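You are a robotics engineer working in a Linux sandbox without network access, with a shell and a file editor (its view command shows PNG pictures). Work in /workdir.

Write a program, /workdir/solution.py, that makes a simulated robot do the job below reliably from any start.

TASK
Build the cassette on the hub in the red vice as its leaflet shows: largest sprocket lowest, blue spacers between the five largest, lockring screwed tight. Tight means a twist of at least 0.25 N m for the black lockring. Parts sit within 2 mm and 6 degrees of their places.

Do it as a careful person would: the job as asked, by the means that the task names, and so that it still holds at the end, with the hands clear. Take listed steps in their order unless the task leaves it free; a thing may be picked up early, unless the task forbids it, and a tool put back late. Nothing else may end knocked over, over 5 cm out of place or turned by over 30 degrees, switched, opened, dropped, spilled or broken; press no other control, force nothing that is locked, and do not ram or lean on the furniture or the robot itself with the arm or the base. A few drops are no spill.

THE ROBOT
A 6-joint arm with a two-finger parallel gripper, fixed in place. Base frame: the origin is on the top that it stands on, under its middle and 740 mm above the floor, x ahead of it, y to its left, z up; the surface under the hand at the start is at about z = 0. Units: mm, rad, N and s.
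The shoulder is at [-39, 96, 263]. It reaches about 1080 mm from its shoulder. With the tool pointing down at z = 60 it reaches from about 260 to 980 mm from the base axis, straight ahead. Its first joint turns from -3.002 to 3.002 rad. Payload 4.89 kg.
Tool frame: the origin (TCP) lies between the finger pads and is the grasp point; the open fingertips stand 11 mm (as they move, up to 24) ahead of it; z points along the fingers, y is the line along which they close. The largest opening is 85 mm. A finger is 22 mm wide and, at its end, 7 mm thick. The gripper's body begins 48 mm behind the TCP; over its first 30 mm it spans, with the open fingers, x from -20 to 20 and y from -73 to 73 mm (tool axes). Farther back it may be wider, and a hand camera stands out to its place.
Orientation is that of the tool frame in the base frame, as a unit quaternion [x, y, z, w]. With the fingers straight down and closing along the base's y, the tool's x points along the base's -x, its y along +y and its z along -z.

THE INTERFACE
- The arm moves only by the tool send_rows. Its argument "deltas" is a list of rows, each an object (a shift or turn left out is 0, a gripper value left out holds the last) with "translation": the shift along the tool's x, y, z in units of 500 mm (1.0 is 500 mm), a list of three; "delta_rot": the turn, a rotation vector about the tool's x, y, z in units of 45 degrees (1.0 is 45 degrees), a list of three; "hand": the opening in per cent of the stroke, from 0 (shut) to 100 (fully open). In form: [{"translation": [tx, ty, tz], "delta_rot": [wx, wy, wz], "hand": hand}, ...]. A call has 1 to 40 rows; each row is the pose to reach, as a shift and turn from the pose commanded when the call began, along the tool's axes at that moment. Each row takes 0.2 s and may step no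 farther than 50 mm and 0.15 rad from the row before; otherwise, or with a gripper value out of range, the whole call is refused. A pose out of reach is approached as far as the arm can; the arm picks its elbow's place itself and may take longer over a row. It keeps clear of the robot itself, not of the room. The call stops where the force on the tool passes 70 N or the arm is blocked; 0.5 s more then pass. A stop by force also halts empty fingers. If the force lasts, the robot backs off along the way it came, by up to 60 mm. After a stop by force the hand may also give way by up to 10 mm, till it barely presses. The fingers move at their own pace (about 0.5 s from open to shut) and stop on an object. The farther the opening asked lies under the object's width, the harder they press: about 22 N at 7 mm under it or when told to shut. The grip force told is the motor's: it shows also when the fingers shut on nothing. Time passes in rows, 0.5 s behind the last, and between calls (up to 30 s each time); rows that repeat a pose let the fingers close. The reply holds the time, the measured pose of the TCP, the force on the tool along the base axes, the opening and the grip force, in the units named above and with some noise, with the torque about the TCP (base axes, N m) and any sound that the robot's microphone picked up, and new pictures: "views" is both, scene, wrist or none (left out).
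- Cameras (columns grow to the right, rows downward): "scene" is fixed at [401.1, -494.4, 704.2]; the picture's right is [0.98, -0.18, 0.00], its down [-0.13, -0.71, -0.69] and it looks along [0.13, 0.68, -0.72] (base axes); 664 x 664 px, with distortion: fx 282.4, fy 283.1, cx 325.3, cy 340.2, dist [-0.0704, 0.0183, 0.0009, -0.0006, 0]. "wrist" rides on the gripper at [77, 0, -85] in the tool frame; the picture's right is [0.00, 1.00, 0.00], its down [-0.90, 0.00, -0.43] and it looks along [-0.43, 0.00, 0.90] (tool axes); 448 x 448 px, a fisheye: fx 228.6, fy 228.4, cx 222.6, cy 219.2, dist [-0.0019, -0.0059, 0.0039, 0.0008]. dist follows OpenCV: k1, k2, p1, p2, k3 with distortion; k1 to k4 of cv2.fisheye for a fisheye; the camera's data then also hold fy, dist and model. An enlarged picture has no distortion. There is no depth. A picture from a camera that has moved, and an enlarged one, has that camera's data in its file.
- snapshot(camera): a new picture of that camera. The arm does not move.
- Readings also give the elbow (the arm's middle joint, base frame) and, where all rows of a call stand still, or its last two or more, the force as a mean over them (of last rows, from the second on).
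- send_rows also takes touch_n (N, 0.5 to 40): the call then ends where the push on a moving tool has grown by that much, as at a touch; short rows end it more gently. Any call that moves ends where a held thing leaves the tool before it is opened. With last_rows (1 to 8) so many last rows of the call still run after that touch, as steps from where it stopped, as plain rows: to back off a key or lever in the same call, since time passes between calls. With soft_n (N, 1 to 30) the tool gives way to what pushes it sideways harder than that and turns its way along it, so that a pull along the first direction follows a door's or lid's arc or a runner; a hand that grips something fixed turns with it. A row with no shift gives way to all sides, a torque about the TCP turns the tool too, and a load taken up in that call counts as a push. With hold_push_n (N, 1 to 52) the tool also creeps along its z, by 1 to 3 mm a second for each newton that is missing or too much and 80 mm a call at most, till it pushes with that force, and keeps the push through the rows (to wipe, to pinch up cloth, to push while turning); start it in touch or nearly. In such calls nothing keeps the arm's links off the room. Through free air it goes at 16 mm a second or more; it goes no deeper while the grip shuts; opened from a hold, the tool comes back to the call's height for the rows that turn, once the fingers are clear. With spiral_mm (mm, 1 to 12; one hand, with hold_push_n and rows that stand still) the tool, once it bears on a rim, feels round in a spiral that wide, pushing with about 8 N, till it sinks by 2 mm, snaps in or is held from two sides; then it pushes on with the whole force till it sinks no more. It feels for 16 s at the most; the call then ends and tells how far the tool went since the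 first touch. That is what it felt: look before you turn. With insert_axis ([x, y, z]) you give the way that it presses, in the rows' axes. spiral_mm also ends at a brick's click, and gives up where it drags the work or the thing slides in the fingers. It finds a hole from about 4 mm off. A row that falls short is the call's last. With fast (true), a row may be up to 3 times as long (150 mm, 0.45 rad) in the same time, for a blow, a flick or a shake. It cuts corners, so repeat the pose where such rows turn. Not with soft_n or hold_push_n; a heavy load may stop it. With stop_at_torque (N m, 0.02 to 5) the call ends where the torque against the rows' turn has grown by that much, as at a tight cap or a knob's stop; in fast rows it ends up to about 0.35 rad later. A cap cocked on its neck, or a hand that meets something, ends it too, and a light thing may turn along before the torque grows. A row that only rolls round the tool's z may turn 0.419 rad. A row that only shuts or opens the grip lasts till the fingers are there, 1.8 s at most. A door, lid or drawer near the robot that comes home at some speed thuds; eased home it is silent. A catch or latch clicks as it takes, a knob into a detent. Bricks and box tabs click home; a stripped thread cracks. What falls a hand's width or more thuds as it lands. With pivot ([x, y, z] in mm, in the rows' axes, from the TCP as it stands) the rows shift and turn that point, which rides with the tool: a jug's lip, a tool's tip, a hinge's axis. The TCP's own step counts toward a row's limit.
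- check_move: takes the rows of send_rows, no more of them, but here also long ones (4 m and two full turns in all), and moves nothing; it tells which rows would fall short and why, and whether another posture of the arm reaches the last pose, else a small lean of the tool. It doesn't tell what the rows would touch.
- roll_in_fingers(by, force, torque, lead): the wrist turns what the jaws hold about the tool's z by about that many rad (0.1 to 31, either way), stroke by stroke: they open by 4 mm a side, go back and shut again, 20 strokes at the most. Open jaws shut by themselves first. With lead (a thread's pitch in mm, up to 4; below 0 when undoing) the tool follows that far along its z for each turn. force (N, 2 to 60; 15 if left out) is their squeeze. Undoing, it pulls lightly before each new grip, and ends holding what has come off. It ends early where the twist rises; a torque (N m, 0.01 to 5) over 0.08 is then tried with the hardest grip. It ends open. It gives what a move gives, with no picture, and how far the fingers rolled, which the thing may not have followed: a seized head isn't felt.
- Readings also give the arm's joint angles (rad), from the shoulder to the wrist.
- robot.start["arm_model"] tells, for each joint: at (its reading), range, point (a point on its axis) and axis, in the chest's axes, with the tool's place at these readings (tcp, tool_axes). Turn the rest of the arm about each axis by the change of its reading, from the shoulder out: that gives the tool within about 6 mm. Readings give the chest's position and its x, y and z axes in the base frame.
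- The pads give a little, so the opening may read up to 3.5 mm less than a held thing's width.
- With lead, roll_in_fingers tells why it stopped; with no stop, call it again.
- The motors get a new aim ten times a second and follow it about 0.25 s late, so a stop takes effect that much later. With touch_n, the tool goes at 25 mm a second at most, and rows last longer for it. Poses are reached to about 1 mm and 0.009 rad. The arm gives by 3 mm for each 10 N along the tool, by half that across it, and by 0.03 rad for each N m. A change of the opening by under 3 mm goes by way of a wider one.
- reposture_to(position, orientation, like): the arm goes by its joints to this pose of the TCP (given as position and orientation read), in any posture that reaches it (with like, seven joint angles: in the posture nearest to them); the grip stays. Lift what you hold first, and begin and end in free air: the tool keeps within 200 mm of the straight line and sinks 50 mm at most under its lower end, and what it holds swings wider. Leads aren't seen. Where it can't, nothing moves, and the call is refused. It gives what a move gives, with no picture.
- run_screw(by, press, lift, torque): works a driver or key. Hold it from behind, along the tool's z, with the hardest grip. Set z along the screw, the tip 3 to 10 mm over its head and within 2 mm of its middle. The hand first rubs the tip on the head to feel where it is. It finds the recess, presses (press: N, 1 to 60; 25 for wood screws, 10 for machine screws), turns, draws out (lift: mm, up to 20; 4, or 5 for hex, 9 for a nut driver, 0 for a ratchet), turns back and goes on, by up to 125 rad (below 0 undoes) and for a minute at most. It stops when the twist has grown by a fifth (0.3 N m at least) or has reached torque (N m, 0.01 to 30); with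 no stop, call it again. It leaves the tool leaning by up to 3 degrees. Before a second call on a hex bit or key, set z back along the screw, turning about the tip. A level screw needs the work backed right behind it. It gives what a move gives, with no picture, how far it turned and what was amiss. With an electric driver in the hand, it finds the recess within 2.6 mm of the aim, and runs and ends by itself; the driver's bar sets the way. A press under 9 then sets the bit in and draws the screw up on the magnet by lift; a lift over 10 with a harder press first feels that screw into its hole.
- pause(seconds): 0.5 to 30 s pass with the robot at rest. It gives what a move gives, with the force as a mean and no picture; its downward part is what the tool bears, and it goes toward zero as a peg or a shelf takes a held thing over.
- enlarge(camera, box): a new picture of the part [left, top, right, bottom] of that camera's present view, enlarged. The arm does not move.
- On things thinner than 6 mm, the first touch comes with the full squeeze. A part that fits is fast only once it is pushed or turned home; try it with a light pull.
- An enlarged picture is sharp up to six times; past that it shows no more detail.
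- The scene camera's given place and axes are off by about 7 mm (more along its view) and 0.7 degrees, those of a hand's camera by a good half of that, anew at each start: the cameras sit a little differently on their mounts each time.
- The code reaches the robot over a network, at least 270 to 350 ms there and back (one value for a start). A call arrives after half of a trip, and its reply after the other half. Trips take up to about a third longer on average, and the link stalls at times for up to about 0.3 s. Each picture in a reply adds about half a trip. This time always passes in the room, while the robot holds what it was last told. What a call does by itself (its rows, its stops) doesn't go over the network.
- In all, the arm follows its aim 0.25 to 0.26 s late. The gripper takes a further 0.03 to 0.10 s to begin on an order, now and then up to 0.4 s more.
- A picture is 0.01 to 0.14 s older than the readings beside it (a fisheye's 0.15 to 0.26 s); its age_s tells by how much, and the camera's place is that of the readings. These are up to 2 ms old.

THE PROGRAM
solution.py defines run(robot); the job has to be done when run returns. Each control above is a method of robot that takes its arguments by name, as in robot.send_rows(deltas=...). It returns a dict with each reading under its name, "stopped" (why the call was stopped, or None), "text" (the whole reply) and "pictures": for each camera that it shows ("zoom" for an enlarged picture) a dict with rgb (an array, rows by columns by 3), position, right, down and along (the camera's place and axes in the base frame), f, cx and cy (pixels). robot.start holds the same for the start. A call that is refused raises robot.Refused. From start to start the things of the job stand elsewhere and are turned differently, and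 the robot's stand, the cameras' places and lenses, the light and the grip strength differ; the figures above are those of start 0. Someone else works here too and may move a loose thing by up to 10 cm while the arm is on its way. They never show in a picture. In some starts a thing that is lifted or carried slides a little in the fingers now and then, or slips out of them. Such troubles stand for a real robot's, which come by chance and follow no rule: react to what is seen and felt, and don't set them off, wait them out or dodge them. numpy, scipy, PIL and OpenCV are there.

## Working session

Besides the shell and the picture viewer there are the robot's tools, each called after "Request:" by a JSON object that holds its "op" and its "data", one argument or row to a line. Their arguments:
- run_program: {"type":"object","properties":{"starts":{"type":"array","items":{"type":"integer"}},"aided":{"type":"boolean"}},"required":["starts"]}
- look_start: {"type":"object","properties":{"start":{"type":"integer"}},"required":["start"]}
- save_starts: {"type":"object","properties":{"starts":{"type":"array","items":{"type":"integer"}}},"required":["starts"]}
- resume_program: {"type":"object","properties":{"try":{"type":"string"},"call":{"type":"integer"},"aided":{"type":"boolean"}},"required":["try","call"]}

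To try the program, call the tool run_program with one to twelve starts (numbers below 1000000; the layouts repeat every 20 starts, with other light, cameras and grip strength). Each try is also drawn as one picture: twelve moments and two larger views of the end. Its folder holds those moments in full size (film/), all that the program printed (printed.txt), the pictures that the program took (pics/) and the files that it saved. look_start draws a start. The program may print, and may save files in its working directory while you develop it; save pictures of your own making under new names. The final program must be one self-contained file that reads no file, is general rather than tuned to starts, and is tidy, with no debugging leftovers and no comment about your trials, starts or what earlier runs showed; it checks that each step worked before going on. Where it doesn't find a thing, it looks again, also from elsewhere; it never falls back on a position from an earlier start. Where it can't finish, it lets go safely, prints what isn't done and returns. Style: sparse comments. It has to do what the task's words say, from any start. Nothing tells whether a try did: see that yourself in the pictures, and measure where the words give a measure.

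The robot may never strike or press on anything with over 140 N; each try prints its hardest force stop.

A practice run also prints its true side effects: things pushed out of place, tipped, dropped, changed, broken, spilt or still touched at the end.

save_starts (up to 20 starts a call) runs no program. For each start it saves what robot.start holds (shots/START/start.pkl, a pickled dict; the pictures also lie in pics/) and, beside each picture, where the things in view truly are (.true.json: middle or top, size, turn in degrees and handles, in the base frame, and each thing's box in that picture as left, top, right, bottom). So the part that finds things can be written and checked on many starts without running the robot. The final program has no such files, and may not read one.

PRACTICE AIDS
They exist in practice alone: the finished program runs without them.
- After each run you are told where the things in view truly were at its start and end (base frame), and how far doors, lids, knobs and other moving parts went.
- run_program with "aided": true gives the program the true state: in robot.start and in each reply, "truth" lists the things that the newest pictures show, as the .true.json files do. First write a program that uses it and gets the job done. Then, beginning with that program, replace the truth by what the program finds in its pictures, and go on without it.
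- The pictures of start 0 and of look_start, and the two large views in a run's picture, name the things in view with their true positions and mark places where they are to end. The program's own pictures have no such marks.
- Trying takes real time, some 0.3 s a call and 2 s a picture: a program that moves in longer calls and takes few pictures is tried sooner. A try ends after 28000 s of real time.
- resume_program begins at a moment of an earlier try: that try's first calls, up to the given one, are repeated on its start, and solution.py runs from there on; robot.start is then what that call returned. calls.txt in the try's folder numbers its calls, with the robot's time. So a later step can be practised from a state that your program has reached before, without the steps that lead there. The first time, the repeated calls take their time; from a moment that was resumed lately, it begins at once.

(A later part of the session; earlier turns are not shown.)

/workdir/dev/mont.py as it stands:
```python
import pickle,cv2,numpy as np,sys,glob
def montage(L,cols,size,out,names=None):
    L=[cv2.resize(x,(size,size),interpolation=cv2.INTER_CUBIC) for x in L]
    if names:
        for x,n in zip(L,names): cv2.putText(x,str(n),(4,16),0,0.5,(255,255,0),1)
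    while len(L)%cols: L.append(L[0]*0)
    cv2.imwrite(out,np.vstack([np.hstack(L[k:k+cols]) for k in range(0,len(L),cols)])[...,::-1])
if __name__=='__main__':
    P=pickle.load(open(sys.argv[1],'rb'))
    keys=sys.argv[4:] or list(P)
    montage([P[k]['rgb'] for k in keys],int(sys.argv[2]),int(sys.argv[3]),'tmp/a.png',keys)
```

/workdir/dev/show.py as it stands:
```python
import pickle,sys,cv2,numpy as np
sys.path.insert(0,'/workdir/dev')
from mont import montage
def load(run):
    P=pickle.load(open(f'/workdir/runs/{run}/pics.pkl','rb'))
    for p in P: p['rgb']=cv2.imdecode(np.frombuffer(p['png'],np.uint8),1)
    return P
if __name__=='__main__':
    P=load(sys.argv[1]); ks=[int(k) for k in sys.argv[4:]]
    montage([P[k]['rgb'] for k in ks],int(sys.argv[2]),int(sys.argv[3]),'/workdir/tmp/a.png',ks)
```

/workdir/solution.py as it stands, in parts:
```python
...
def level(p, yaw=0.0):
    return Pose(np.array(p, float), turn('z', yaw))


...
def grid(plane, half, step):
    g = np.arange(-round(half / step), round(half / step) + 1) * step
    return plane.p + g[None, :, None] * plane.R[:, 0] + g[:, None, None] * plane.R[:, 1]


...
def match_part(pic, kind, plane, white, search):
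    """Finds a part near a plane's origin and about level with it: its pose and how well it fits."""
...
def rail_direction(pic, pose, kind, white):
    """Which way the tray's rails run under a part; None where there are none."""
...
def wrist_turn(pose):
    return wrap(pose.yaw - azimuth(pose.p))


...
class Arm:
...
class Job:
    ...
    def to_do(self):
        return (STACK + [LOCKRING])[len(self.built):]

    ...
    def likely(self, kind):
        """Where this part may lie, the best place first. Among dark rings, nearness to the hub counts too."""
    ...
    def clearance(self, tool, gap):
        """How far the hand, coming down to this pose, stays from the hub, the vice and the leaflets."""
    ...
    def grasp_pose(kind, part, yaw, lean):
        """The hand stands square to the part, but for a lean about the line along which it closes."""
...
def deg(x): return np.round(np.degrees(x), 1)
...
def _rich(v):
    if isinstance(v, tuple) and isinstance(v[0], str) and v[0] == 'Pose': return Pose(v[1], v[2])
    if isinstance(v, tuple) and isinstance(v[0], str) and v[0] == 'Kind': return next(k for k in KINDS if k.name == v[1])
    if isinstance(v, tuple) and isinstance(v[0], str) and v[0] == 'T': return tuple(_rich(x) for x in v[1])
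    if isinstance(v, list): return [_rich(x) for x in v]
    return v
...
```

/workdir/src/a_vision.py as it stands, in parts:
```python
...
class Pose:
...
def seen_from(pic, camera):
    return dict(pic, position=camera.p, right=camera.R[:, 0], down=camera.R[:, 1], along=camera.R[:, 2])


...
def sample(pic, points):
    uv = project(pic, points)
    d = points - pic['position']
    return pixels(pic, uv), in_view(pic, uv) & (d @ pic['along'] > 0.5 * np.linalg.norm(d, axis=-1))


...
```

```bash
cd /workdir && for s in 3052; do echo "#### $s"; awk '/^== 14/{f=1} /^== 13/{f=0} f' runs/033_start$s/log.txt | cut -c1-190; done; echo; grep -E '^==|plan|down|gripped|stopped' runs/033_start3016/log.txt | cut -c1-170
```

```text
#### 3052
== 14-tooth sprocket call 187 t 335.3 [pic 53]
 inspect 14-tooth sprocket [250.76 557.38  17.87] 56.0 0.8 0.99
 plan 94.6 -0.2 rails 146.4 merit -52.99 clear 10.54 [pic 54]
 again [251.19 557.49  16.88] 56.0 0.7 0.98
   stopped: stopped in row 5: the force on the tool changed by as much a [250.9 553.3  32.3] [-0.9, -1.0, 1.2]
 down [-0.3   0.62 -2.97] False
 gripped 11.5 57.59 31.9 [ 0.25 -1.49 22.34] [-3.4, -0.9, 12.3]
MISHAP the fingers did not get hold of it [pic 55]
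 inspect 14-tooth sprocket [274.48 639.5  144.26] -219.7 8.4 0.34 [pic 56]
 inspect 14-tooth sprocket [281.7  644.66 138.03] -56.2 27.5 0.34 [pic 57]
 inspect 14-tooth sprocket [273.65 649.54 149.52] 10.6 44.6 0.35 [pic 58]
 seated -1.74 yaw -1.7 tilt 3.9 0.15 168
== 14-tooth sprocket call 206 t 378.9 [pic 59]
 inspect 14-tooth sprocket [252.09 556.98  15.45] 0.0 0.0 0.0 [pic 60] [pic 61]
seen [('14', [(229, 548), (165, 616)]), ('13', [(165, 618), (231, 547)]), ('12', [(475, 564), (164, 616)]), ('lo', [(352, 748)])] [pic 62] [pic 63]
seen [('14', [(229, 548), (165, 616)]), ('13', [(165, 618), (476, 563)]), ('12', [(475, 565), (164, 616)]), ('lo', [(354, 749), (-35, 449)])] [pic 64]
 inspect 14-tooth sprocket [228.47 549.58  15.39] 72.2 12.3 1.0
 plan 419.3 0 rails None merit -4.87 clear 34.43 [pic 65]
 again [228.08 549.36  14.68] 72.1 12.2 1.0
   stopped: stopped in row 6: the force on the tool changed by as much a [225.2 543.5  28.8] [0.2, 0.3, 1.4]
 down [-0.62 -0.71 -3.73] False
 gripped 52.3 57.59 0.9 [-3.09  1.08 17.77] [-0.8, -1.1, 4.2]
MISHAP the fingers did not get hold of it [pic 66]
 inspect 14-tooth sprocket [275.71 638.33 138.37] -200.3 1.9 0.35 [pic 67]
 inspect 14-tooth sprocket [283.61 642.91 142.23] -50.7 20.5 0.35 [pic 68]
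 inspect 14-tooth sprocket [275.16 648.12 144.74] -38.4 1.9 0.37 [pic 69]
 seated 0.2 yaw -0.3 tilt 2.4 0.2 168
== 14-tooth sprocket call 233 t 459.7 [pic 70]
 inspect 14-tooth sprocket [222.91 540.19  14.49] 55.5 10.0 1.0
 plan 16.9 0 rails None merit -22.23 clear 21.01 [pic 71]
 again [222.56 539.86  13.45] 55.6 9.8 1.0
   stopped: stopped in row 4: the force on the tool changed by as much a [217.9 536.7  28.8] [-0.5, 0.0, 2.1]
 down [-0.71  0.03 -4.57] False
 gripped 51.7 57.59 1.2 [-2.86 -0.41 19.13] [0.1, -0.1, 5.9]
MISHAP the fingers did not get hold of it [pic 72]
 inspect 14-tooth sprocket [274.58 643.08 131.52] 60.5 9.1 0.35 [pic 73]
 inspect 14-tooth sprocket [285.86 646.36 152.83] -139.4 46.7 0.34 [pic 74]
 inspect 14-tooth sprocket [279.61 643.21 136.88] 19.3 19.5 0.34 [pic 75]
 seated 3.82 yaw 2.4 tilt 3.4 0.21 168
== 14-tooth sprocket call 252 t 511.3 [pic 76]
 inspect 14-tooth sprocket [224.06 538.41  14.04] 56.0 9.6 1.0
 plan 428.9 0 rails None merit -23.11 clear 41.11 [pic 77]
 again [223.57 537.8   13.45] 56.1 9.6 1.0
   stopped: stopped in row 5: the force on the tool changed by as much a [221.1 532.4  26.8] [0.0, 0.1, 0.2]
 down [-0.32 -0.16 -2.7 ] False
 gripped 50.1 57.59 3.0 [-2.41  0.77 17.67] [0.1, -0.2, 5.4]
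MISHAP the fingers did not get hold of it [pic 78]
 inspect 14-tooth sprocket [274.27 633.33 150.22] -236.3 45.4 0.33 [pic 79]
 inspect 14-tooth sprocket [272.2  638.44 143.32] -30.4 26.4 0.38 [pic 80]
 inspect 14-tooth sprocket [276.88 648.14 150.04] -0.8 6.3 0.37 [pic 81]
 seated -0.32 yaw 0.9 tilt 4.6 0.2 168
== 14-tooth sprocket call 271 t 560.8 [pic 82]
 inspect 14-tooth sprocket [221.84 538.77  14.26] 55.9 9.6 1.0
 plan 403.1 0 rails None merit -22.67 clear 40.41 [pic 83]
 again [221.39 538.75  13.35] 56.0 9.4 1.0
   stopped: stopped in row 6: the force on the tool changed by as much a [217.6 534.   26.9] [0.5, 0.2, 1.4]
 down [-0.24 -0.37 -2.91] False
 gripped 57.8 57.59 24.5 [-3.93  0.59 15.6 ] [-0.5, -0.8, -0.2]
 shut 0.21 31.5
   stopped: stopped in row 3: the held thing left the tool; the commande [218.5 534.8  92.4] [0.7, 0.1, -0.5]
MISHAP it slipped out [pic 84]
 inspect 14-tooth sprocket [274.76 641.71 133.92] -223.0 7.4 0.33 [pic 85]
 inspect 14-tooth sprocket [278.55 643.8  135.62] -111.3 3.0 0.35 [pic 86]
 inspect 14-tooth sprocket [278.88 642.4  134.58] -159.1 4.2 0.36 [pic 87]
 seated -6.15 yaw -0.1 tilt 7.2 0.19 168
== 14-tooth sprocket call 293 t 612.8 [pic 88]
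 inspect 14-tooth sprocket [165.58 620.17   7.43] -199.7 24.1 0.35 [pic 89] [pic 90]
seen [('14', [(220, 551), (166, 616)]), ('13', [(165, 618), (222, 550)]), ('12', [(475, 564), (164, 616)]), ('lo', [(352, 747), (-37, 443)])] [pic 91] [pic 92]
seen [('14', [(220, 551), (166, 616)]), ('13', [(165, 618), (476, 563)]), ('12', [(475, 565), (164, 616)]), ('lo', [(352, 747), (-37, 443)])] [pic 93]
 inspect 14-tooth sprocket [219.32 552.22  14.81] 45.5 11.4 1.0
 plan 32.6 0 rails None merit -38.76 clear 28.19 [pic 94]
 again [218.84 552.19  14.3 ] 45.4 11.4 1.0
   stopped: stopped in row 4: the force on the tool changed by as much a [213.9 547.4  28.6] [0.7, -0.6, -0.4]
 down [ 0.02 -0.2  -3.91] False
 gripped 51.7 57.59 0.1 [-4.31 -0.08 19.41] [-1.2, -1.5, 4.1]
MISHAP the fingers did not get hold of it [pic 95]
 inspect 14-tooth sprocket [274.5  632.91 149.94] -139.0 46.2 0.36 [pic 96]
 inspect 14-tooth sprocket [283.97 647.68 150.75] -9.1 20.8 0.34 [pic 97]
 inspect 14-tooth sprocket [280.37 641.37 130.66] 44.8 8.5 0.35 [pic 98]
 seated -6.02 yaw -1.0 tilt 5.0 0.18 168
== 14-tooth sprocket call 320 t 695.5 [pic 99]
 inspect 14-tooth sprocket [219.39 552.29  14.7 ] 45.3 11.5 1.0
 plan 418.2 0 rails None merit -51.92 clear 35.48 [pic 100]
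 again [219.11 552.11  14.37] 45.4 11.4 1.0
   stopped: stopped in row 6: the force on the tool changed by as much a [216.7 546.5  26.1] [1.4, -0.4, -0.6]
 down [-0.4  -1.02 -1.24] False
 gripped 57.9 57.59 24.8 [-4.05  1.66 14.22] [1.0, 0.0, -0.3]
 shut 0.31 31.5 [pic 101]
 in hand [-3.64 -0.12 14.62] moved [ 0.41 -0.12  0.4 ] tilt 0.6 dyaw -0.7 0.88 57.9 [pic 102]
 in hand [-3.61 -0.12 14.6 ] moved [ 0.02 -0.   -0.03] tilt 0.1 dyaw 0.0 0.94 57.9
 off [-1.54  0.49  5.11] 0.2 0.1
   stopped: stopped in row 5: the force on the tool changed by as much a [276.3 638.6 165. ] [0.2, -0.2, 0.4]
 lowered: top 0.09 lowest 9.44 xy [ 1.08 -0.31] [0.2, -0.2, 0.4]
   stopped: stopped in row 10: it sank and bears again, or is held from  [275.3 638.8 154.1] [0.2, -0.2, 1.2]
 felt: top -10.84 lowest -1.49 xy [ 0.09 -0.24] [0.2, -0.2, 1.2] [pic 103]
 seated -0.82 yaw -0.1 tilt 1.5 0.54 144

== 18-tooth sprocket call 27 t 32.2 [pic 9] [pic 10]
 plan -25.9 0 rails 154.6 merit 15.73 clear 100.0 [pic 14]
 down [-0.33 -0.14 -0.02] True
 gripped 74.0 73.99 31.9 [ 0.34 -0.    7.34] [-0.7, -1.0, 3.4] [pic 15]
   stopped: stopped in row 5: the force on the tool changed by as much a [277.3 640.7 156.5] [-0.4, -0.7, 0.2]
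   stopped: stopped in row 10: it sank and bears again, or is held from  [276.8 641.4 127.9] [-0.1, -0.7, 1.1]
== spacer call 52 t 100.5 [pic 18]
 plan 142.1 0 rails 142.1 merit 15.32 clear 100.0 [pic 19]
 down [ 0.83 -0.48 -0.6 ] True
 gripped 41.9 41.56 31.4 [-0.44  0.55 15.34] [0.3, 0.1, 0.7] [pic 20]
== 17-tooth sprocket call 70 t 132.2 [pic 23]
 plan 154.1 0 rails 154.5 merit 15.41 clear 81.89 [pic 24]
 down [-0.51  0.35  0.17] True
 gripped 69.8 69.9 32.3 [ 0.55 -0.55  8.15] [-0.3, -0.8, 3.0] [pic 25]
   stopped: stopped in row 5: the force on the tool changed by as much a [277.  642.4 157.9] [-0.4, 0.2, 0.3]
   stopped: stopped in row 10: it sank and bears again, or is held from  [276.7 641.3 151.8] [0.4, -0.1, 0.7]
   stopped: stopped in row 3: the force on the tool changed by as much a [276.7 641.3 151.7] [0.3, 0.5, 0.2]
   stopped: stopped in row 23: the force on the tool changed by as much  [276.5 642.6 147.4] [-0.6, 0.5, 0.1]
== spacer call 98 t 182.4 [pic 30]
 plan 142.1 0 rails 142.1 merit 15.58 clear 92.01 [pic 31]
 down [-0.04  0.2  -0.11] True
 gripped 41.8 41.56 31.7 [-0.06 -0.1  14.65] [0.4, -0.3, 0.1] [pic 32]
== 16-tooth sprocket call 117 t 213.5 [pic 35]
 plan 154.0 0 rails 153.7 merit 16.05 clear 100.0 [pic 36]
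 down [-0.56 -0.15  0.57] True
 gripped 65.9 65.81 31.7 [ 0.22 -0.43  9.02] [-0.5, 0.2, -0.1] [pic 37]
== spacer call 136 t 241.5 [pic 40]
 plan 142.6 0 rails 142.6 merit 15.81 clear 70.46 [pic 41]
 down [0.96 0.48 0.46] True
 gripped 41.7 41.56 31.7 [-0.95 -0.32 14.18] [-0.2, -0.3, -0.7] [pic 42]
   stopped: stopped in row 6: the force on the tool changed by as much a [276.  641.3 161.9] [0.5, -0.4, 0.0]
   stopped: stopped in row 10: it sank and bears again, or is held from  [276.3 640.2 152.1] [-0.3, 0.0, 0.2]
== 15-tooth sprocket call 155 t 276.8 [pic 45]
 plan -26.0 0 rails 153.8 merit 15.67 clear 60.37 [pic 46]
 down [ 0.09 -0.48 -0.35] True
 gripped 62.1 61.71 31.2 [-0.05  0.32 11.02] [0.5, -0.9, 0.2] [pic 47]
== spacer call 173 t 302.9 [pic 50]
 plan 352.6 0 rails 142.6 merit -24.9 clear 3.7 [pic 51]
 down [-0.85 -0.1   0.5 ] True
 gripped 41.9 41.56 32.1 [ 0.38  0.   14.35] [1.1, -0.3, -0.7] [pic 52]
== 14-tooth sprocket call 191 t 341.4 [pic 55]
 plan 488.3 0 rails 154.1 merit 5.14 clear 10.78 [pic 56]
 down [ 0.25  0.11 -0.57] True
 gripped 58.1 57.59 32.7 [ 0.15  0.16 12.41] [-0.1, 0.5, 1.0] [pic 57]
   stopped: stopped in row 5: the force on the tool changed by as much a [276.3 642.4 161.8] [0.2, 0.6, 0.0]
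   stopped: stopped in row 10: it sank and bears again, or is held from  [276.5 641.6 157.2] [-0.5, -0.2, 0.8]
   stopped: stopped in row 2: the force on the tool changed by as much a [276.5 641.7 157.3] [0.3, -0.2, -0.2]
   stopped: stopped in row 16: the force on the tool changed by as much  [276.9 641.  162. ] [0.3, -0.3, 0.8]
== 13-tooth sprocket call 221 t 399.5 [pic 63]
 plan 154.0 0 rails 153.3 merit 15.89 clear 53.71 [pic 64]
 down [ 0.03 -0.42  0.42] True
 gripped 53.7 53.47 31.3 [-0.64  0.11 12.19] [0.4, 0.3, -0.2] [pic 65]
== 12-tooth sprocket call 240 t 425.1 [pic 68]
 plan -31.2 0 rails 147.8 merit 14.88 clear 58.64 [pic 69]
 down [-0.46 -1.52 -0.4 ] True
 gripped 50.2 49.33 31.7 [ 0.49  1.38 14.91] [0.8, 0.2, 0.4] [pic 70]
== lockring call 258 t 451.3 [pic 73]
 plan 50.0 0 rails None merit 10.49 clear 33.45 [pic 74]
 down [-0.05  0.91 -0.03] True
 gripped 39.4 40.8 31.6 [ 0.14 -0.88 14.48] [0.0, -0.1, 0.4] [pic 75]
   stopped: stopped in row 3: the force on the tool changed by as much a [276.2 641.6 175.9] [0.3, 0.1, 1.3]
   stopped: stopped in row 10: it sank and bears again, or is held from  [276.2 641.5 175.8] [0.2, -0.7, 0.2]
== roll call 279 t 490.7
== roll call 283 t 544.1
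== roll call 287 t 587.0
```

```bash
cd /workdir && python3 dev/show.py 033_start3052 3 440 53 54 64 70 82 99 && cat > tmp/plans.py <<'E'
import sys,pickle,types,math
sys.path.insert(0,'/workdir/dev'); sys.path.insert(0,'/workdir')
import numpy as np
from show import load
import importlib.util
spec=importlib.util.spec_from_file_location('S','/workdir/solution.py'); S=importlib.util.module_from_spec(spec); sys.modules['S']=S; spec.loader.exec_module(S)
def job_at(run,call):
    j,a=pickle.loads(pickle.load(open(f'/workdir/runs/{run}/states.pkl','rb'))[call])
    job=S.Job.__new__(S.Job); job.arm=S.Arm.__new__(S.Arm)
    for k,v in j.items(): setattr(job,k,S._rich(v))
    for k,v in a.items(): setattr(job.arm,k,S._rich(v))
    job.bench=S.grid(S.level([0,0,0]),1200,4); job.room=np.full(job.bench.shape[:2],999.0)
    job.arm.reaches=lambda p: True
    return job
if __name__=='__main__':
    run,call,k=sys.argv[1],int(sys.argv[2]),int(sys.argv[3])
    job=job_at(run,call); P=load(run); pic=P[k]; kind=job.to_do[0]
    place=job.likely(kind)[0]
    part,q=S.match_part(pic,kind,S.level([place[0],place[1],kind.rest]),job.white,18)
    print(kind.name,part.p,S.deg(part.yaw),q, 'rails',S.deg(S.rail_direction(pic,part,kind,job.white)))
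    gaps = part.yaw + np.arange(kind.teeth) * math.tau / kind.teeth if kind.teeth else np.arange(36)*math.tau/36
    for yaw in sorted(np.mod(gaps+math.pi/2,math.tau)):
        print(S.deg(yaw),'twist',round(S.wrist_turn(job.grasp_pose(kind,part,yaw,0)),2),[round(job.clearance(job.grasp_pose(kind,part,yaw,l),kind.width+10),1) for l in (-.55,-.35,-.2,0,.2,.35,.55)])
E
python3 tmp/plans.py 033_start3052 187 53
```

```text
14-tooth sprocket [250.76 557.38  17.84] 56.0 0.9931972789115646 rails 146.4
17.5 twist -0.84 [-12.8, -12.9, -12.7, -12.2, -36.4, -40.9, -45.8]
43.2 twist -0.39 [5.3, 5.2, 5.4, -2.8, -9.9, -16.8, -33.6]
68.9 twist 0.05 [16.7, 16.5, 14.9, -5.2, -25.7, -34.4, -32.6]
94.6 twist 0.5 [10.5, 10.3, 10.5, -6.3, -18.6, -20.3, -33.8]
120.3 twist 0.95 [-8.2, -8.3, -8.1, -7.5, -27.3, -33.9, -36.8]
146.0 twist 1.4 [-18.6, -18.6, -18.6, -21.7, -45.1, -45.1, -45.1]
171.7 twist 1.85 [-41.1, -41.2, -40.7, -20.1, -20.0, -21.3, -21.0]
197.5 twist 2.3 [-45.8, -40.9, -36.4, -12.2, -12.7, -12.9, -12.8]
223.2 twist 2.75 [-33.6, -16.8, -9.9, -9.7, -9.5, 0.4, 5.3]
248.9 twist -3.09 [-32.6, -27.4, -27.0, -27.4, -26.2, -4.3, 16.7]
274.6 twist -2.64 [-33.8, -20.5, -20.3, -20.5, -18.2, -4.5, 10.5]
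300.3 twist -2.19 [-36.8, -33.9, -27.3, -7.5, -8.1, -8.3, -8.2]
326.0 twist -1.74 [-45.1, -45.1, -45.1, -21.7, -18.6, -18.6, -18.6]
351.7 twist -1.29 [-21.0, -21.3, -20.0, -20.1, -40.7, -41.2, -41.1]
```

View /workdir/tmp/a.png

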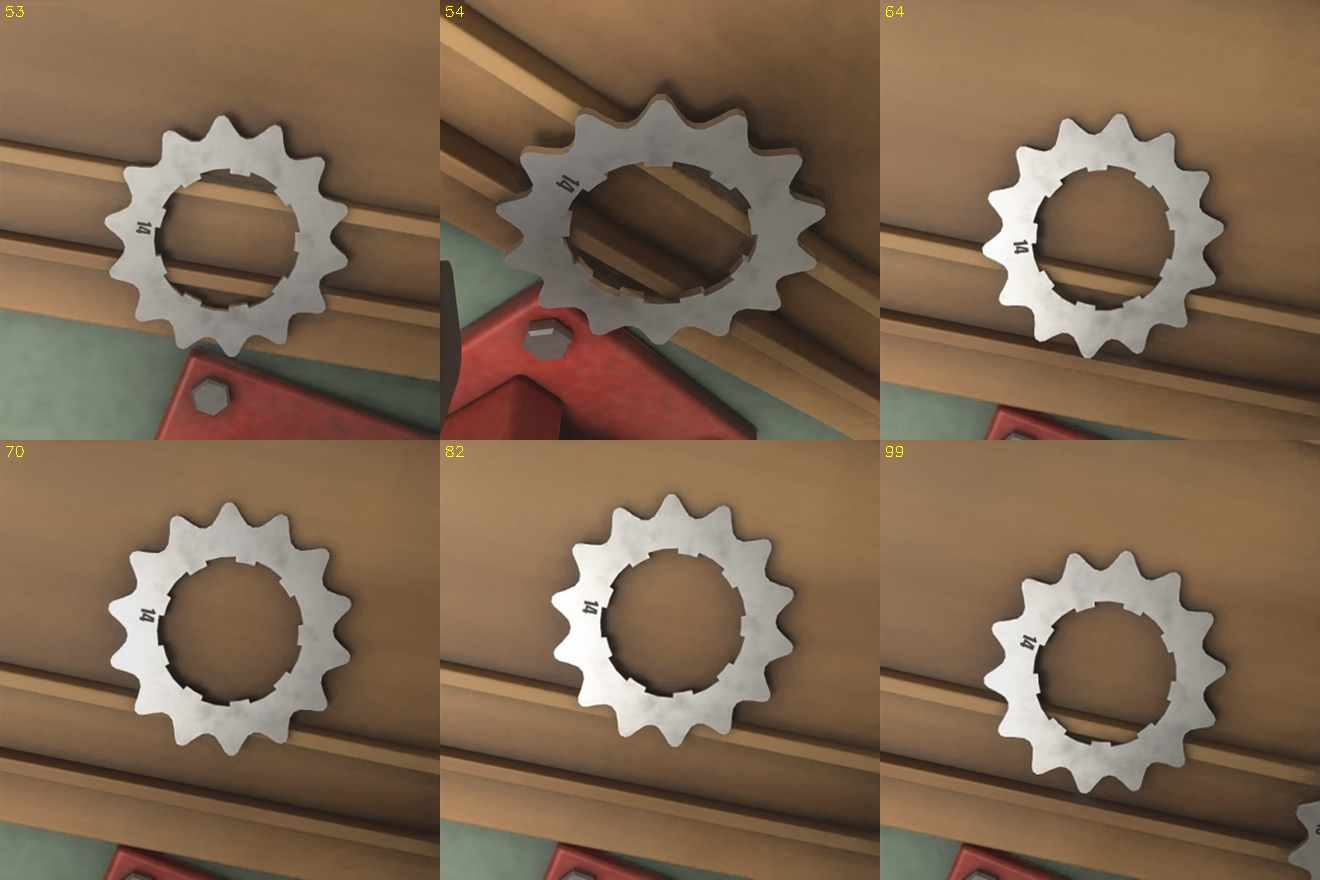

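```bash
cd /workdir && for d in runs/030_* runs/033_*; do awk -v d=$d '/^==/{p=$2} / plan /{ if ($7<8) print d,p,$0}' $d/log.txt | cut -c1-130; done; python3 - <<'E'
import json,glob
f=sorted(glob.glob('/workdir/shots/12/pics/*.true.json')); print(f)
for x in f:
    d=json.load(open(x)); 
    for t in (d if isinstance(d,list) else d.get('things',d)): print(str(t)[:230])
E
```

```text
runs/030_start1001 spacer  plan 475.4 0 rails 135.4 merit 7.69 clear 100.0 [pic 29]
runs/030_start1001 spacer  plan 475.9 0 rails 135.9 merit 7.2 clear 100.0 [pic 39]
runs/030_start1001 lockring  plan 140.0 0.2 rails None merit -9.17 clear 12.69 [pic 69]
runs/030_start1002 spacer  plan 107.5 0 rails 107.5 merit -2.01 clear 4.61 [pic 19]
runs/030_start1002 14-tooth  plan 109.7 0 rails 135.0 merit 2.56 clear 7.27 [pic 54]
runs/030_start1003 13-tooth  plan 89.2 0 rails 88.4 merit 7.3 clear 10.31 [pic 59]
runs/030_start1003 lockring  plan 100.0 0.2 rails None merit -8.71 clear 11.8 [pic 69]
runs/030_start1003 lockring  plan 100.0 0.2 rails None merit -6.7 clear 13.88 [pic 78]
runs/030_start1004 14-tooth  plan 131.2 0 rails 156.9 merit 2.38 clear 8.25 [pic 54]
runs/030_start1005 14-tooth  plan 62.5 0 rails 87.8 merit -7.4 clear 3.68 [pic 54]
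runs/030_start1006 spacer  plan 106.4 -0.2 rails 106.4 merit -5.66 clear 8.53 [pic 49]
runs/030_start1006 14-tooth  plan 76.8 0 rails 101.2 merit 6.02 clear 11.04 [pic 54]
runs/030_start1010 13-tooth  plan 32.6 0 rails 74.3 merit -5.16 clear 12.76 [pic 59]
runs/033_start3006 spacer  plan 106.5 -0.2 rails 106.5 merit -5.99 clear 8.53 [pic 49]
runs/033_start3006 14-tooth  plan 76.8 0 rails 100.9 merit 5.9 clear 11.06 [pic 54]
runs/033_start3006 lockring  plan 100.0 0 rails None merit 7.14 clear 23.24 [pic 69]
runs/033_start3010 13-tooth  plan 406.4 0 rails 74.7 merit -6.07 clear 3.89 [pic 59]
runs/033_start3012 14-tooth  plan 454.6 -0.2 rails 146.2 merit -51.78 clear 10.53 [pic 54]
runs/033_start3016 spacer  plan 352.6 0 rails 142.6 merit -24.9 clear 3.7 [pic 51]
runs/033_start3016 14-tooth  plan 488.3 0 rails 154.1 merit 5.14 clear 10.78 [pic 56]
runs/033_start3032 14-tooth  plan 94.7 -0.2 rails 146.1 merit -51.14 clear 10.49 [pic 54]
runs/033_start3032 14-tooth  plan 463.9 -0.2 rails 145.7 merit -27.1 clear 12.77 [pic 65]
runs/033_start3052 14-tooth  plan 94.6 -0.2 rails 146.4 merit -52.99 clear 10.54 [pic 54]
runs/033_start3052 14-tooth  plan 419.3 0 rails None merit -4.87 clear 34.43 [pic 65]
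runs/033_start3052 14-tooth  plan 16.9 0 rails None merit -22.23 clear 21.01 [pic 71]
runs/033_start3052 14-tooth  plan 428.9 0 rails None merit -23.11 clear 41.11 [pic 77]
runs/033_start3052 14-tooth  plan 403.1 0 rails None merit -22.67 clear 40.41 [pic 83]
runs/033_start3052 14-tooth  plan 32.6 0 rails None merit -38.76 clear 28.19 [pic 94]
runs/033_start3052 14-tooth  plan 418.2 0 rails None merit -51.92 clear 35.48 [pic 100]
runs/033_start3072 14-tooth  plan 94.6 -0.2 rails 146.0 merit -50.46 clear 11.24 [pic 54]
['/workdir/shots/12/pics/000_scene.true.json', '/workdir/shots/12/pics/000_wrist.true.json']
{'name': 'eighteen-tooth sprocket', 'centre': [282.0, 416.0, 15.0], 'size': [74.0, 73.0, 2.0], 'yaw': 56.0, 'tilt': 1, 'foot_top_z': [13.0, 16.0], 'box': [376, 326, 415, 364]}
{'name': 'sprocket spacer', 'centre': [400.0, 680.0, 15.0], 'size': [42.0, 40.0, 3.0], 'yaw': 32.0, 'tilt': 0, 'foot_top_z': [14.0, 17.0], 'box': [236, 375, 258, 398]}
{'name': 'seventeen-tooth sprocket', 'centre': [195.0, 475.0, 15.0], 'size': [70.0, 69.0, 2.0], 'yaw': 56.0, 'tilt': 1, 'foot_top_z': [13.0, 16.0], 'box': [385, 380, 424, 420]}
{'name': 'sprocket spacer', 'centre': [549.0, 603.0, 15.0], 'size': [42.0, 40.0, 3.0], 'yaw': 32.0, 'tilt': 0, 'foot_top_z': [14.0, 17.0], 'box': [223, 294, 244, 314]}
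{'name': 'sixteen-tooth sprocket', 'centre': [109.0, 533.0, 15.0], 'size': [66.0, 65.0, 2.0], 'yaw': 56.0, 'tilt': 1, 'foot_top_z': [13.0, 16.0], 'box': [395, 438, 434, 478]}
{'name': 'sprocket spacer', 'centre': [509.0, 666.0, 15.0], 'size': [42.0, 40.0, 3.0], 'yaw': 32.0, 'tilt': 0, 'foot_top_z': [14.0, 17.0], 'box': [208, 328, 229, 349]}
{'name': 'fifteen-tooth sprocket', 'centre': [338.0, 499.0, 15.0], 'size': [62.0, 61.0, 2.0], 'yaw': 56.0, 'tilt': 1, 'foot_top_z': [14.0, 16.0], 'box': [326, 335, 360, 367]}
{'name': 'sprocket spacer', 'centre': [469.0, 730.0, 15.0], 'size': [42.0, 40.0, 3.0], 'yaw': 32.0, 'tilt': 0, 'foot_top_z': [14.0, 17.0], 'box': [192, 364, 215, 387]}
{'name': 'fourteen-tooth sprocket', 'centre': [251.0, 558.0, 15.0], 'size': [58.0, 57.0, 2.0], 'yaw': 56.0, 'tilt': 1, 'foot_top_z': [14.0, 16.0], 'box': [334, 390, 367, 422]}
{'name': 'thirteen-tooth sprocket', 'centre': [165.0, 616.0, 16.0], 'size': [54.0, 53.0, 5.0], 'yaw': 56.0, 'tilt': 1, 'foot_top_z': [14.0, 19.0], 'box': [342, 448, 374, 481]}
{'name': 'twelve-tooth sprocket', 'centre': [472.0, 566.0, 16.0], 'size': [50.0, 50.0, 5.0], 'yaw': 32.0, 'tilt': 1, 'foot_top_z': [14.0, 19.0], 'box': [258, 307, 285, 333]}
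{'name': 'black lockring', 'centre': [352.0, 751.0, 7.0], 'size': [41.0, 41.0, 13.0], 'yaw': 70.0, 'tilt': 0, 'foot_top_z': [0.0, 13.0], 'box': [220, 420, 245, 444]}
{'name': 'sprocket rest', 'centre': [223.0, 517.0, 7.0], 'size': [160.0, 300.0, 14.0], 'yaw': 56.0, 'tilt': 0, 'foot_top_z': [0.0, 14.0], 'box': [325, 323, 435, 494]}
{'name': 'spacer rest', 'centre': [473.0, 644.0, 7.0], 'size': [145.0, 200.0, 14.0], 'yaw': 32.0, 'tilt': 0, 'foot_top_z': [0.0, 14.0], 'box': [186, 291, 293, 408]}
{'name': 'planet cage', 'centre': [79.0, 316.0, 14.0], 'size': [56.0, 56.0, 28.0], 'yaw': 45.0, 'tilt': 0, 'foot_top_z': [0.0, 28.0], 'box': [490, 377, 522, 407]}
{'name': 'eighteen-tooth sprocket', 'centre': [282.0, 416.0, 15.0], 'size': [74.0, 73.0, 2.0], 'yaw': 56.0, 'tilt': 1, 'foot_top_z': [13.0, 16.0], 'box': [175, 116, 218, 158]}
{'name': 'sprocket spacer', 'centre': [400.0, 680.0, 15.0], 'size': [42.0, 40.0, 3.0], 'yaw': 32.0, 'tilt': 0, 'foot_top_z': [14.0, 17.0], 'box': [317, 189, 335, 208]}
{'name': 'seventeen-tooth sprocket', 'centre': [195.0, 475.0, 15.0], 'size': [70.0, 69.0, 2.0], 'yaw': 56.0, 'tilt': 1, 'foot_top_z': [13.0, 16.0], 'box': [209, 71, 250, 109]}
{'name': 'sprocket spacer', 'centre': [549.0, 603.0, 15.0], 'size': [42.0, 40.0, 3.0], 'yaw': 32.0, 'tilt': 0, 'foot_top_z': [14.0, 17.0], 'box': [273, 251, 292, 267]}
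{'name': 'sixteen-tooth sprocket', 'centre': [109.0, 533.0, 15.0], 'size': [66.0, 65.0, 2.0], 'yaw': 56.0, 'tilt': 1, 'foot_top_z': [13.0, 16.0], 'box': [242, 30, 283, 66]}
{'name': 'sprocket spacer', 'centre': [509.0, 666.0, 15.0], 'size': [42.0, 40.0, 3.0], 'yaw': 32.0, 'tilt': 0, 'foot_top_z': [14.0, 17.0], 'box': [302, 235, 320, 251]}
{'name': 'fifteen-tooth sprocket', 'centre': [338.0, 499.0, 15.0], 'size': [62.0, 61.0, 2.0], 'yaw': 56.0, 'tilt': 1, 'foot_top_z': [14.0, 16.0], 'box': [225, 150, 258, 182]}
{'name': 'sprocket spacer', 'centre': [469.0, 730.0, 15.0], 'size': [42.0, 40.0, 3.0], 'yaw': 32.0, 'tilt': 0, 'foot_top_z': [14.0, 17.0], 'box': [331, 219, 347, 236]}
{'name': 'fourteen-tooth sprocket', 'centre': [251.0, 558.0, 15.0], 'size': [58.0, 57.0, 2.0], 'yaw': 56.0, 'tilt': 1, 'foot_top_z': [14.0, 16.0], 'box': [258, 105, 291, 138]}
{'name': 'thirteen-tooth sprocket', 'centre': [165.0, 616.0, 16.0], 'size': [54.0, 53.0, 5.0], 'yaw': 56.0, 'tilt': 1, 'foot_top_z': [14.0, 19.0], 'box': [290, 64, 323, 97]}
{'name': 'twelve-tooth sprocket', 'centre': [472.0, 566.0, 16.0], 'size': [50.0, 50.0, 5.0], 'yaw': 32.0, 'tilt': 1, 'foot_top_z': [14.0, 19.0], 'box': [260, 219, 282, 241]}
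{'name': 'black lockring', 'centre': [352.0, 751.0, 7.0], 'size': [41.0, 41.0, 13.0], 'yaw': 70.0, 'tilt': 0, 'foot_top_z': [0.0, 13.0], 'box': [347, 168, 365, 189]}
{'name': 'sprocket rest', 'centre': [223.0, 517.0, 7.0], 'size': [160.0, 300.0, 14.0], 'yaw': 56.0, 'tilt': 0, 'foot_top_z': [0.0, 14.0], 'box': [170, 24, 344, 195]}
{'name': 'spacer rest', 'centre': [473.0, 644.0, 7.0], 'size': [145.0, 200.0, 14.0], 'yaw': 32.0, 'tilt': 0, 'foot_top_z': [0.0, 14.0], 'box': [249, 176, 348, 270]}
{'name': 'planet cage', 'centre': [79.0, 316.0, 14.0], 'size': [56.0, 56.0, 28.0], 'yaw': 45.0, 'tilt': 0, 'foot_top_z': [0.0, 28.0], 'box': [125, 23, 162, 56]}
```

```bash
cd /workdir && grep -n -E 'hub view|HUB' runs/033_start3052/log.txt | cut -c1-120; python3 dev/show.py 033_start3052 3 440 0 1 2 4 7 9
```

```text
2:hub view [272.74 641.37 148.3 ] 44.2 0.3 0.88
4:hub view [273.13 640.4  150.46] 44.3 0.4 0.88
6:hub view [274.95 638.8  148.53] 44.5 0.2 0.86
8:hub view [277.28 642.14 149.06] 45.3 0.2 0.84
10:hub view [277.06 642.22 149.74] 45.3 0.1 0.87
12:hub view [276.62 641.71 148.68] 44.7 0.2 0.91
14:hub view [277.36 641.73 148.41] 44.6 0.2 0.85
16:hub view [276.77 641.83 148.3 ] 44.5 0.0 0.91
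18:HUB [277.09 641.98 148.46] 44.8 white [ 0.03 -0.02]
```

View /workdir/tmp/a.png

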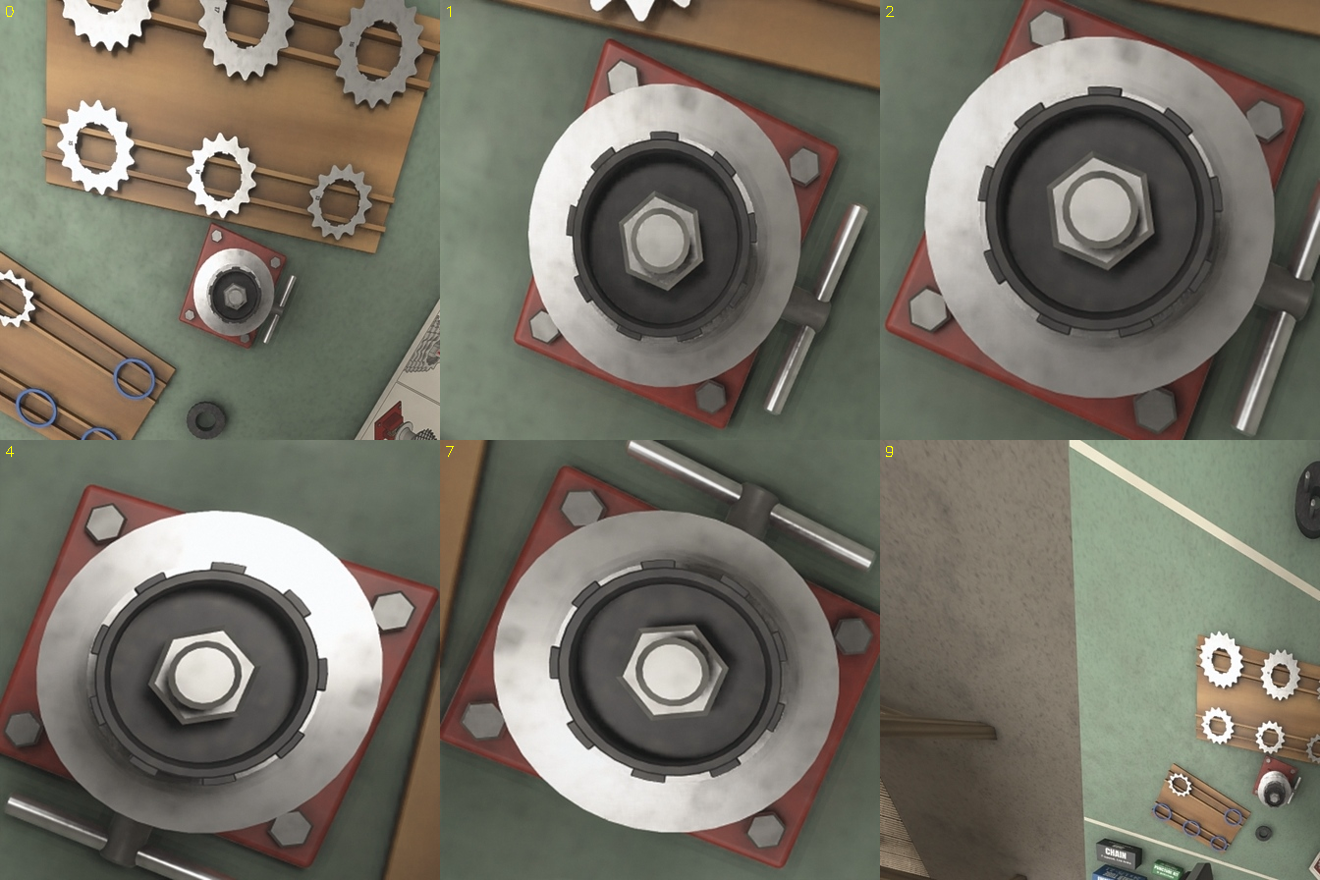

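```bash
cd /workdir && cat > tmp/vice.py <<'E'
import sys; sys.path.insert(0,'/workdir/tmp')
from plans import *
import cv2
run='033_start3052'
job=job_at(run,187); P=load(run)
def cal(p): return S.seen_from(p,S.Pose(*p['tool'])*job.arm.mount)
hub=job.hub
tiles=[]
for k,z in [(0,8),(4,8),(7,8),(54,8),(53,8),(9,8)]:
    g=S.grid(S.level([hub.p[0],hub.p[1],z],hub.yaw),72,1/3)
    rgb,ok=S.sample(cal(P[k]),g); im=(rgb*ok[...,None]).astype(np.uint8)[::-1].copy()
    for t in range(-60,61,10):
        c=int((72+t)*3); cv2.line(im,(c,0),(c,433),(255,255,0) if t else (0,0,255),1) if t%20==0 else None; cv2.line(im,(0,c),(433,c),(255,255,0) if t else (0,0,255),1) if t%20==0 else None
    tiles.append(im)
cv2.imwrite('/workdir/tmp/a.png',np.vstack([np.hstack(tiles[:3]),np.hstack(tiles[3:])])[...,::-1])
E
python3 tmp/vice.py; ls runs/033_start3052/film | head -20
```

```text
00_0s.png
01_42s.png
02_76s.png
03_112s.png
04_159s.png
05_199s.png
06_290s.png
07_365s.png
08_511s.png
09_719s.png
10_801s.png
11_956s.png
```

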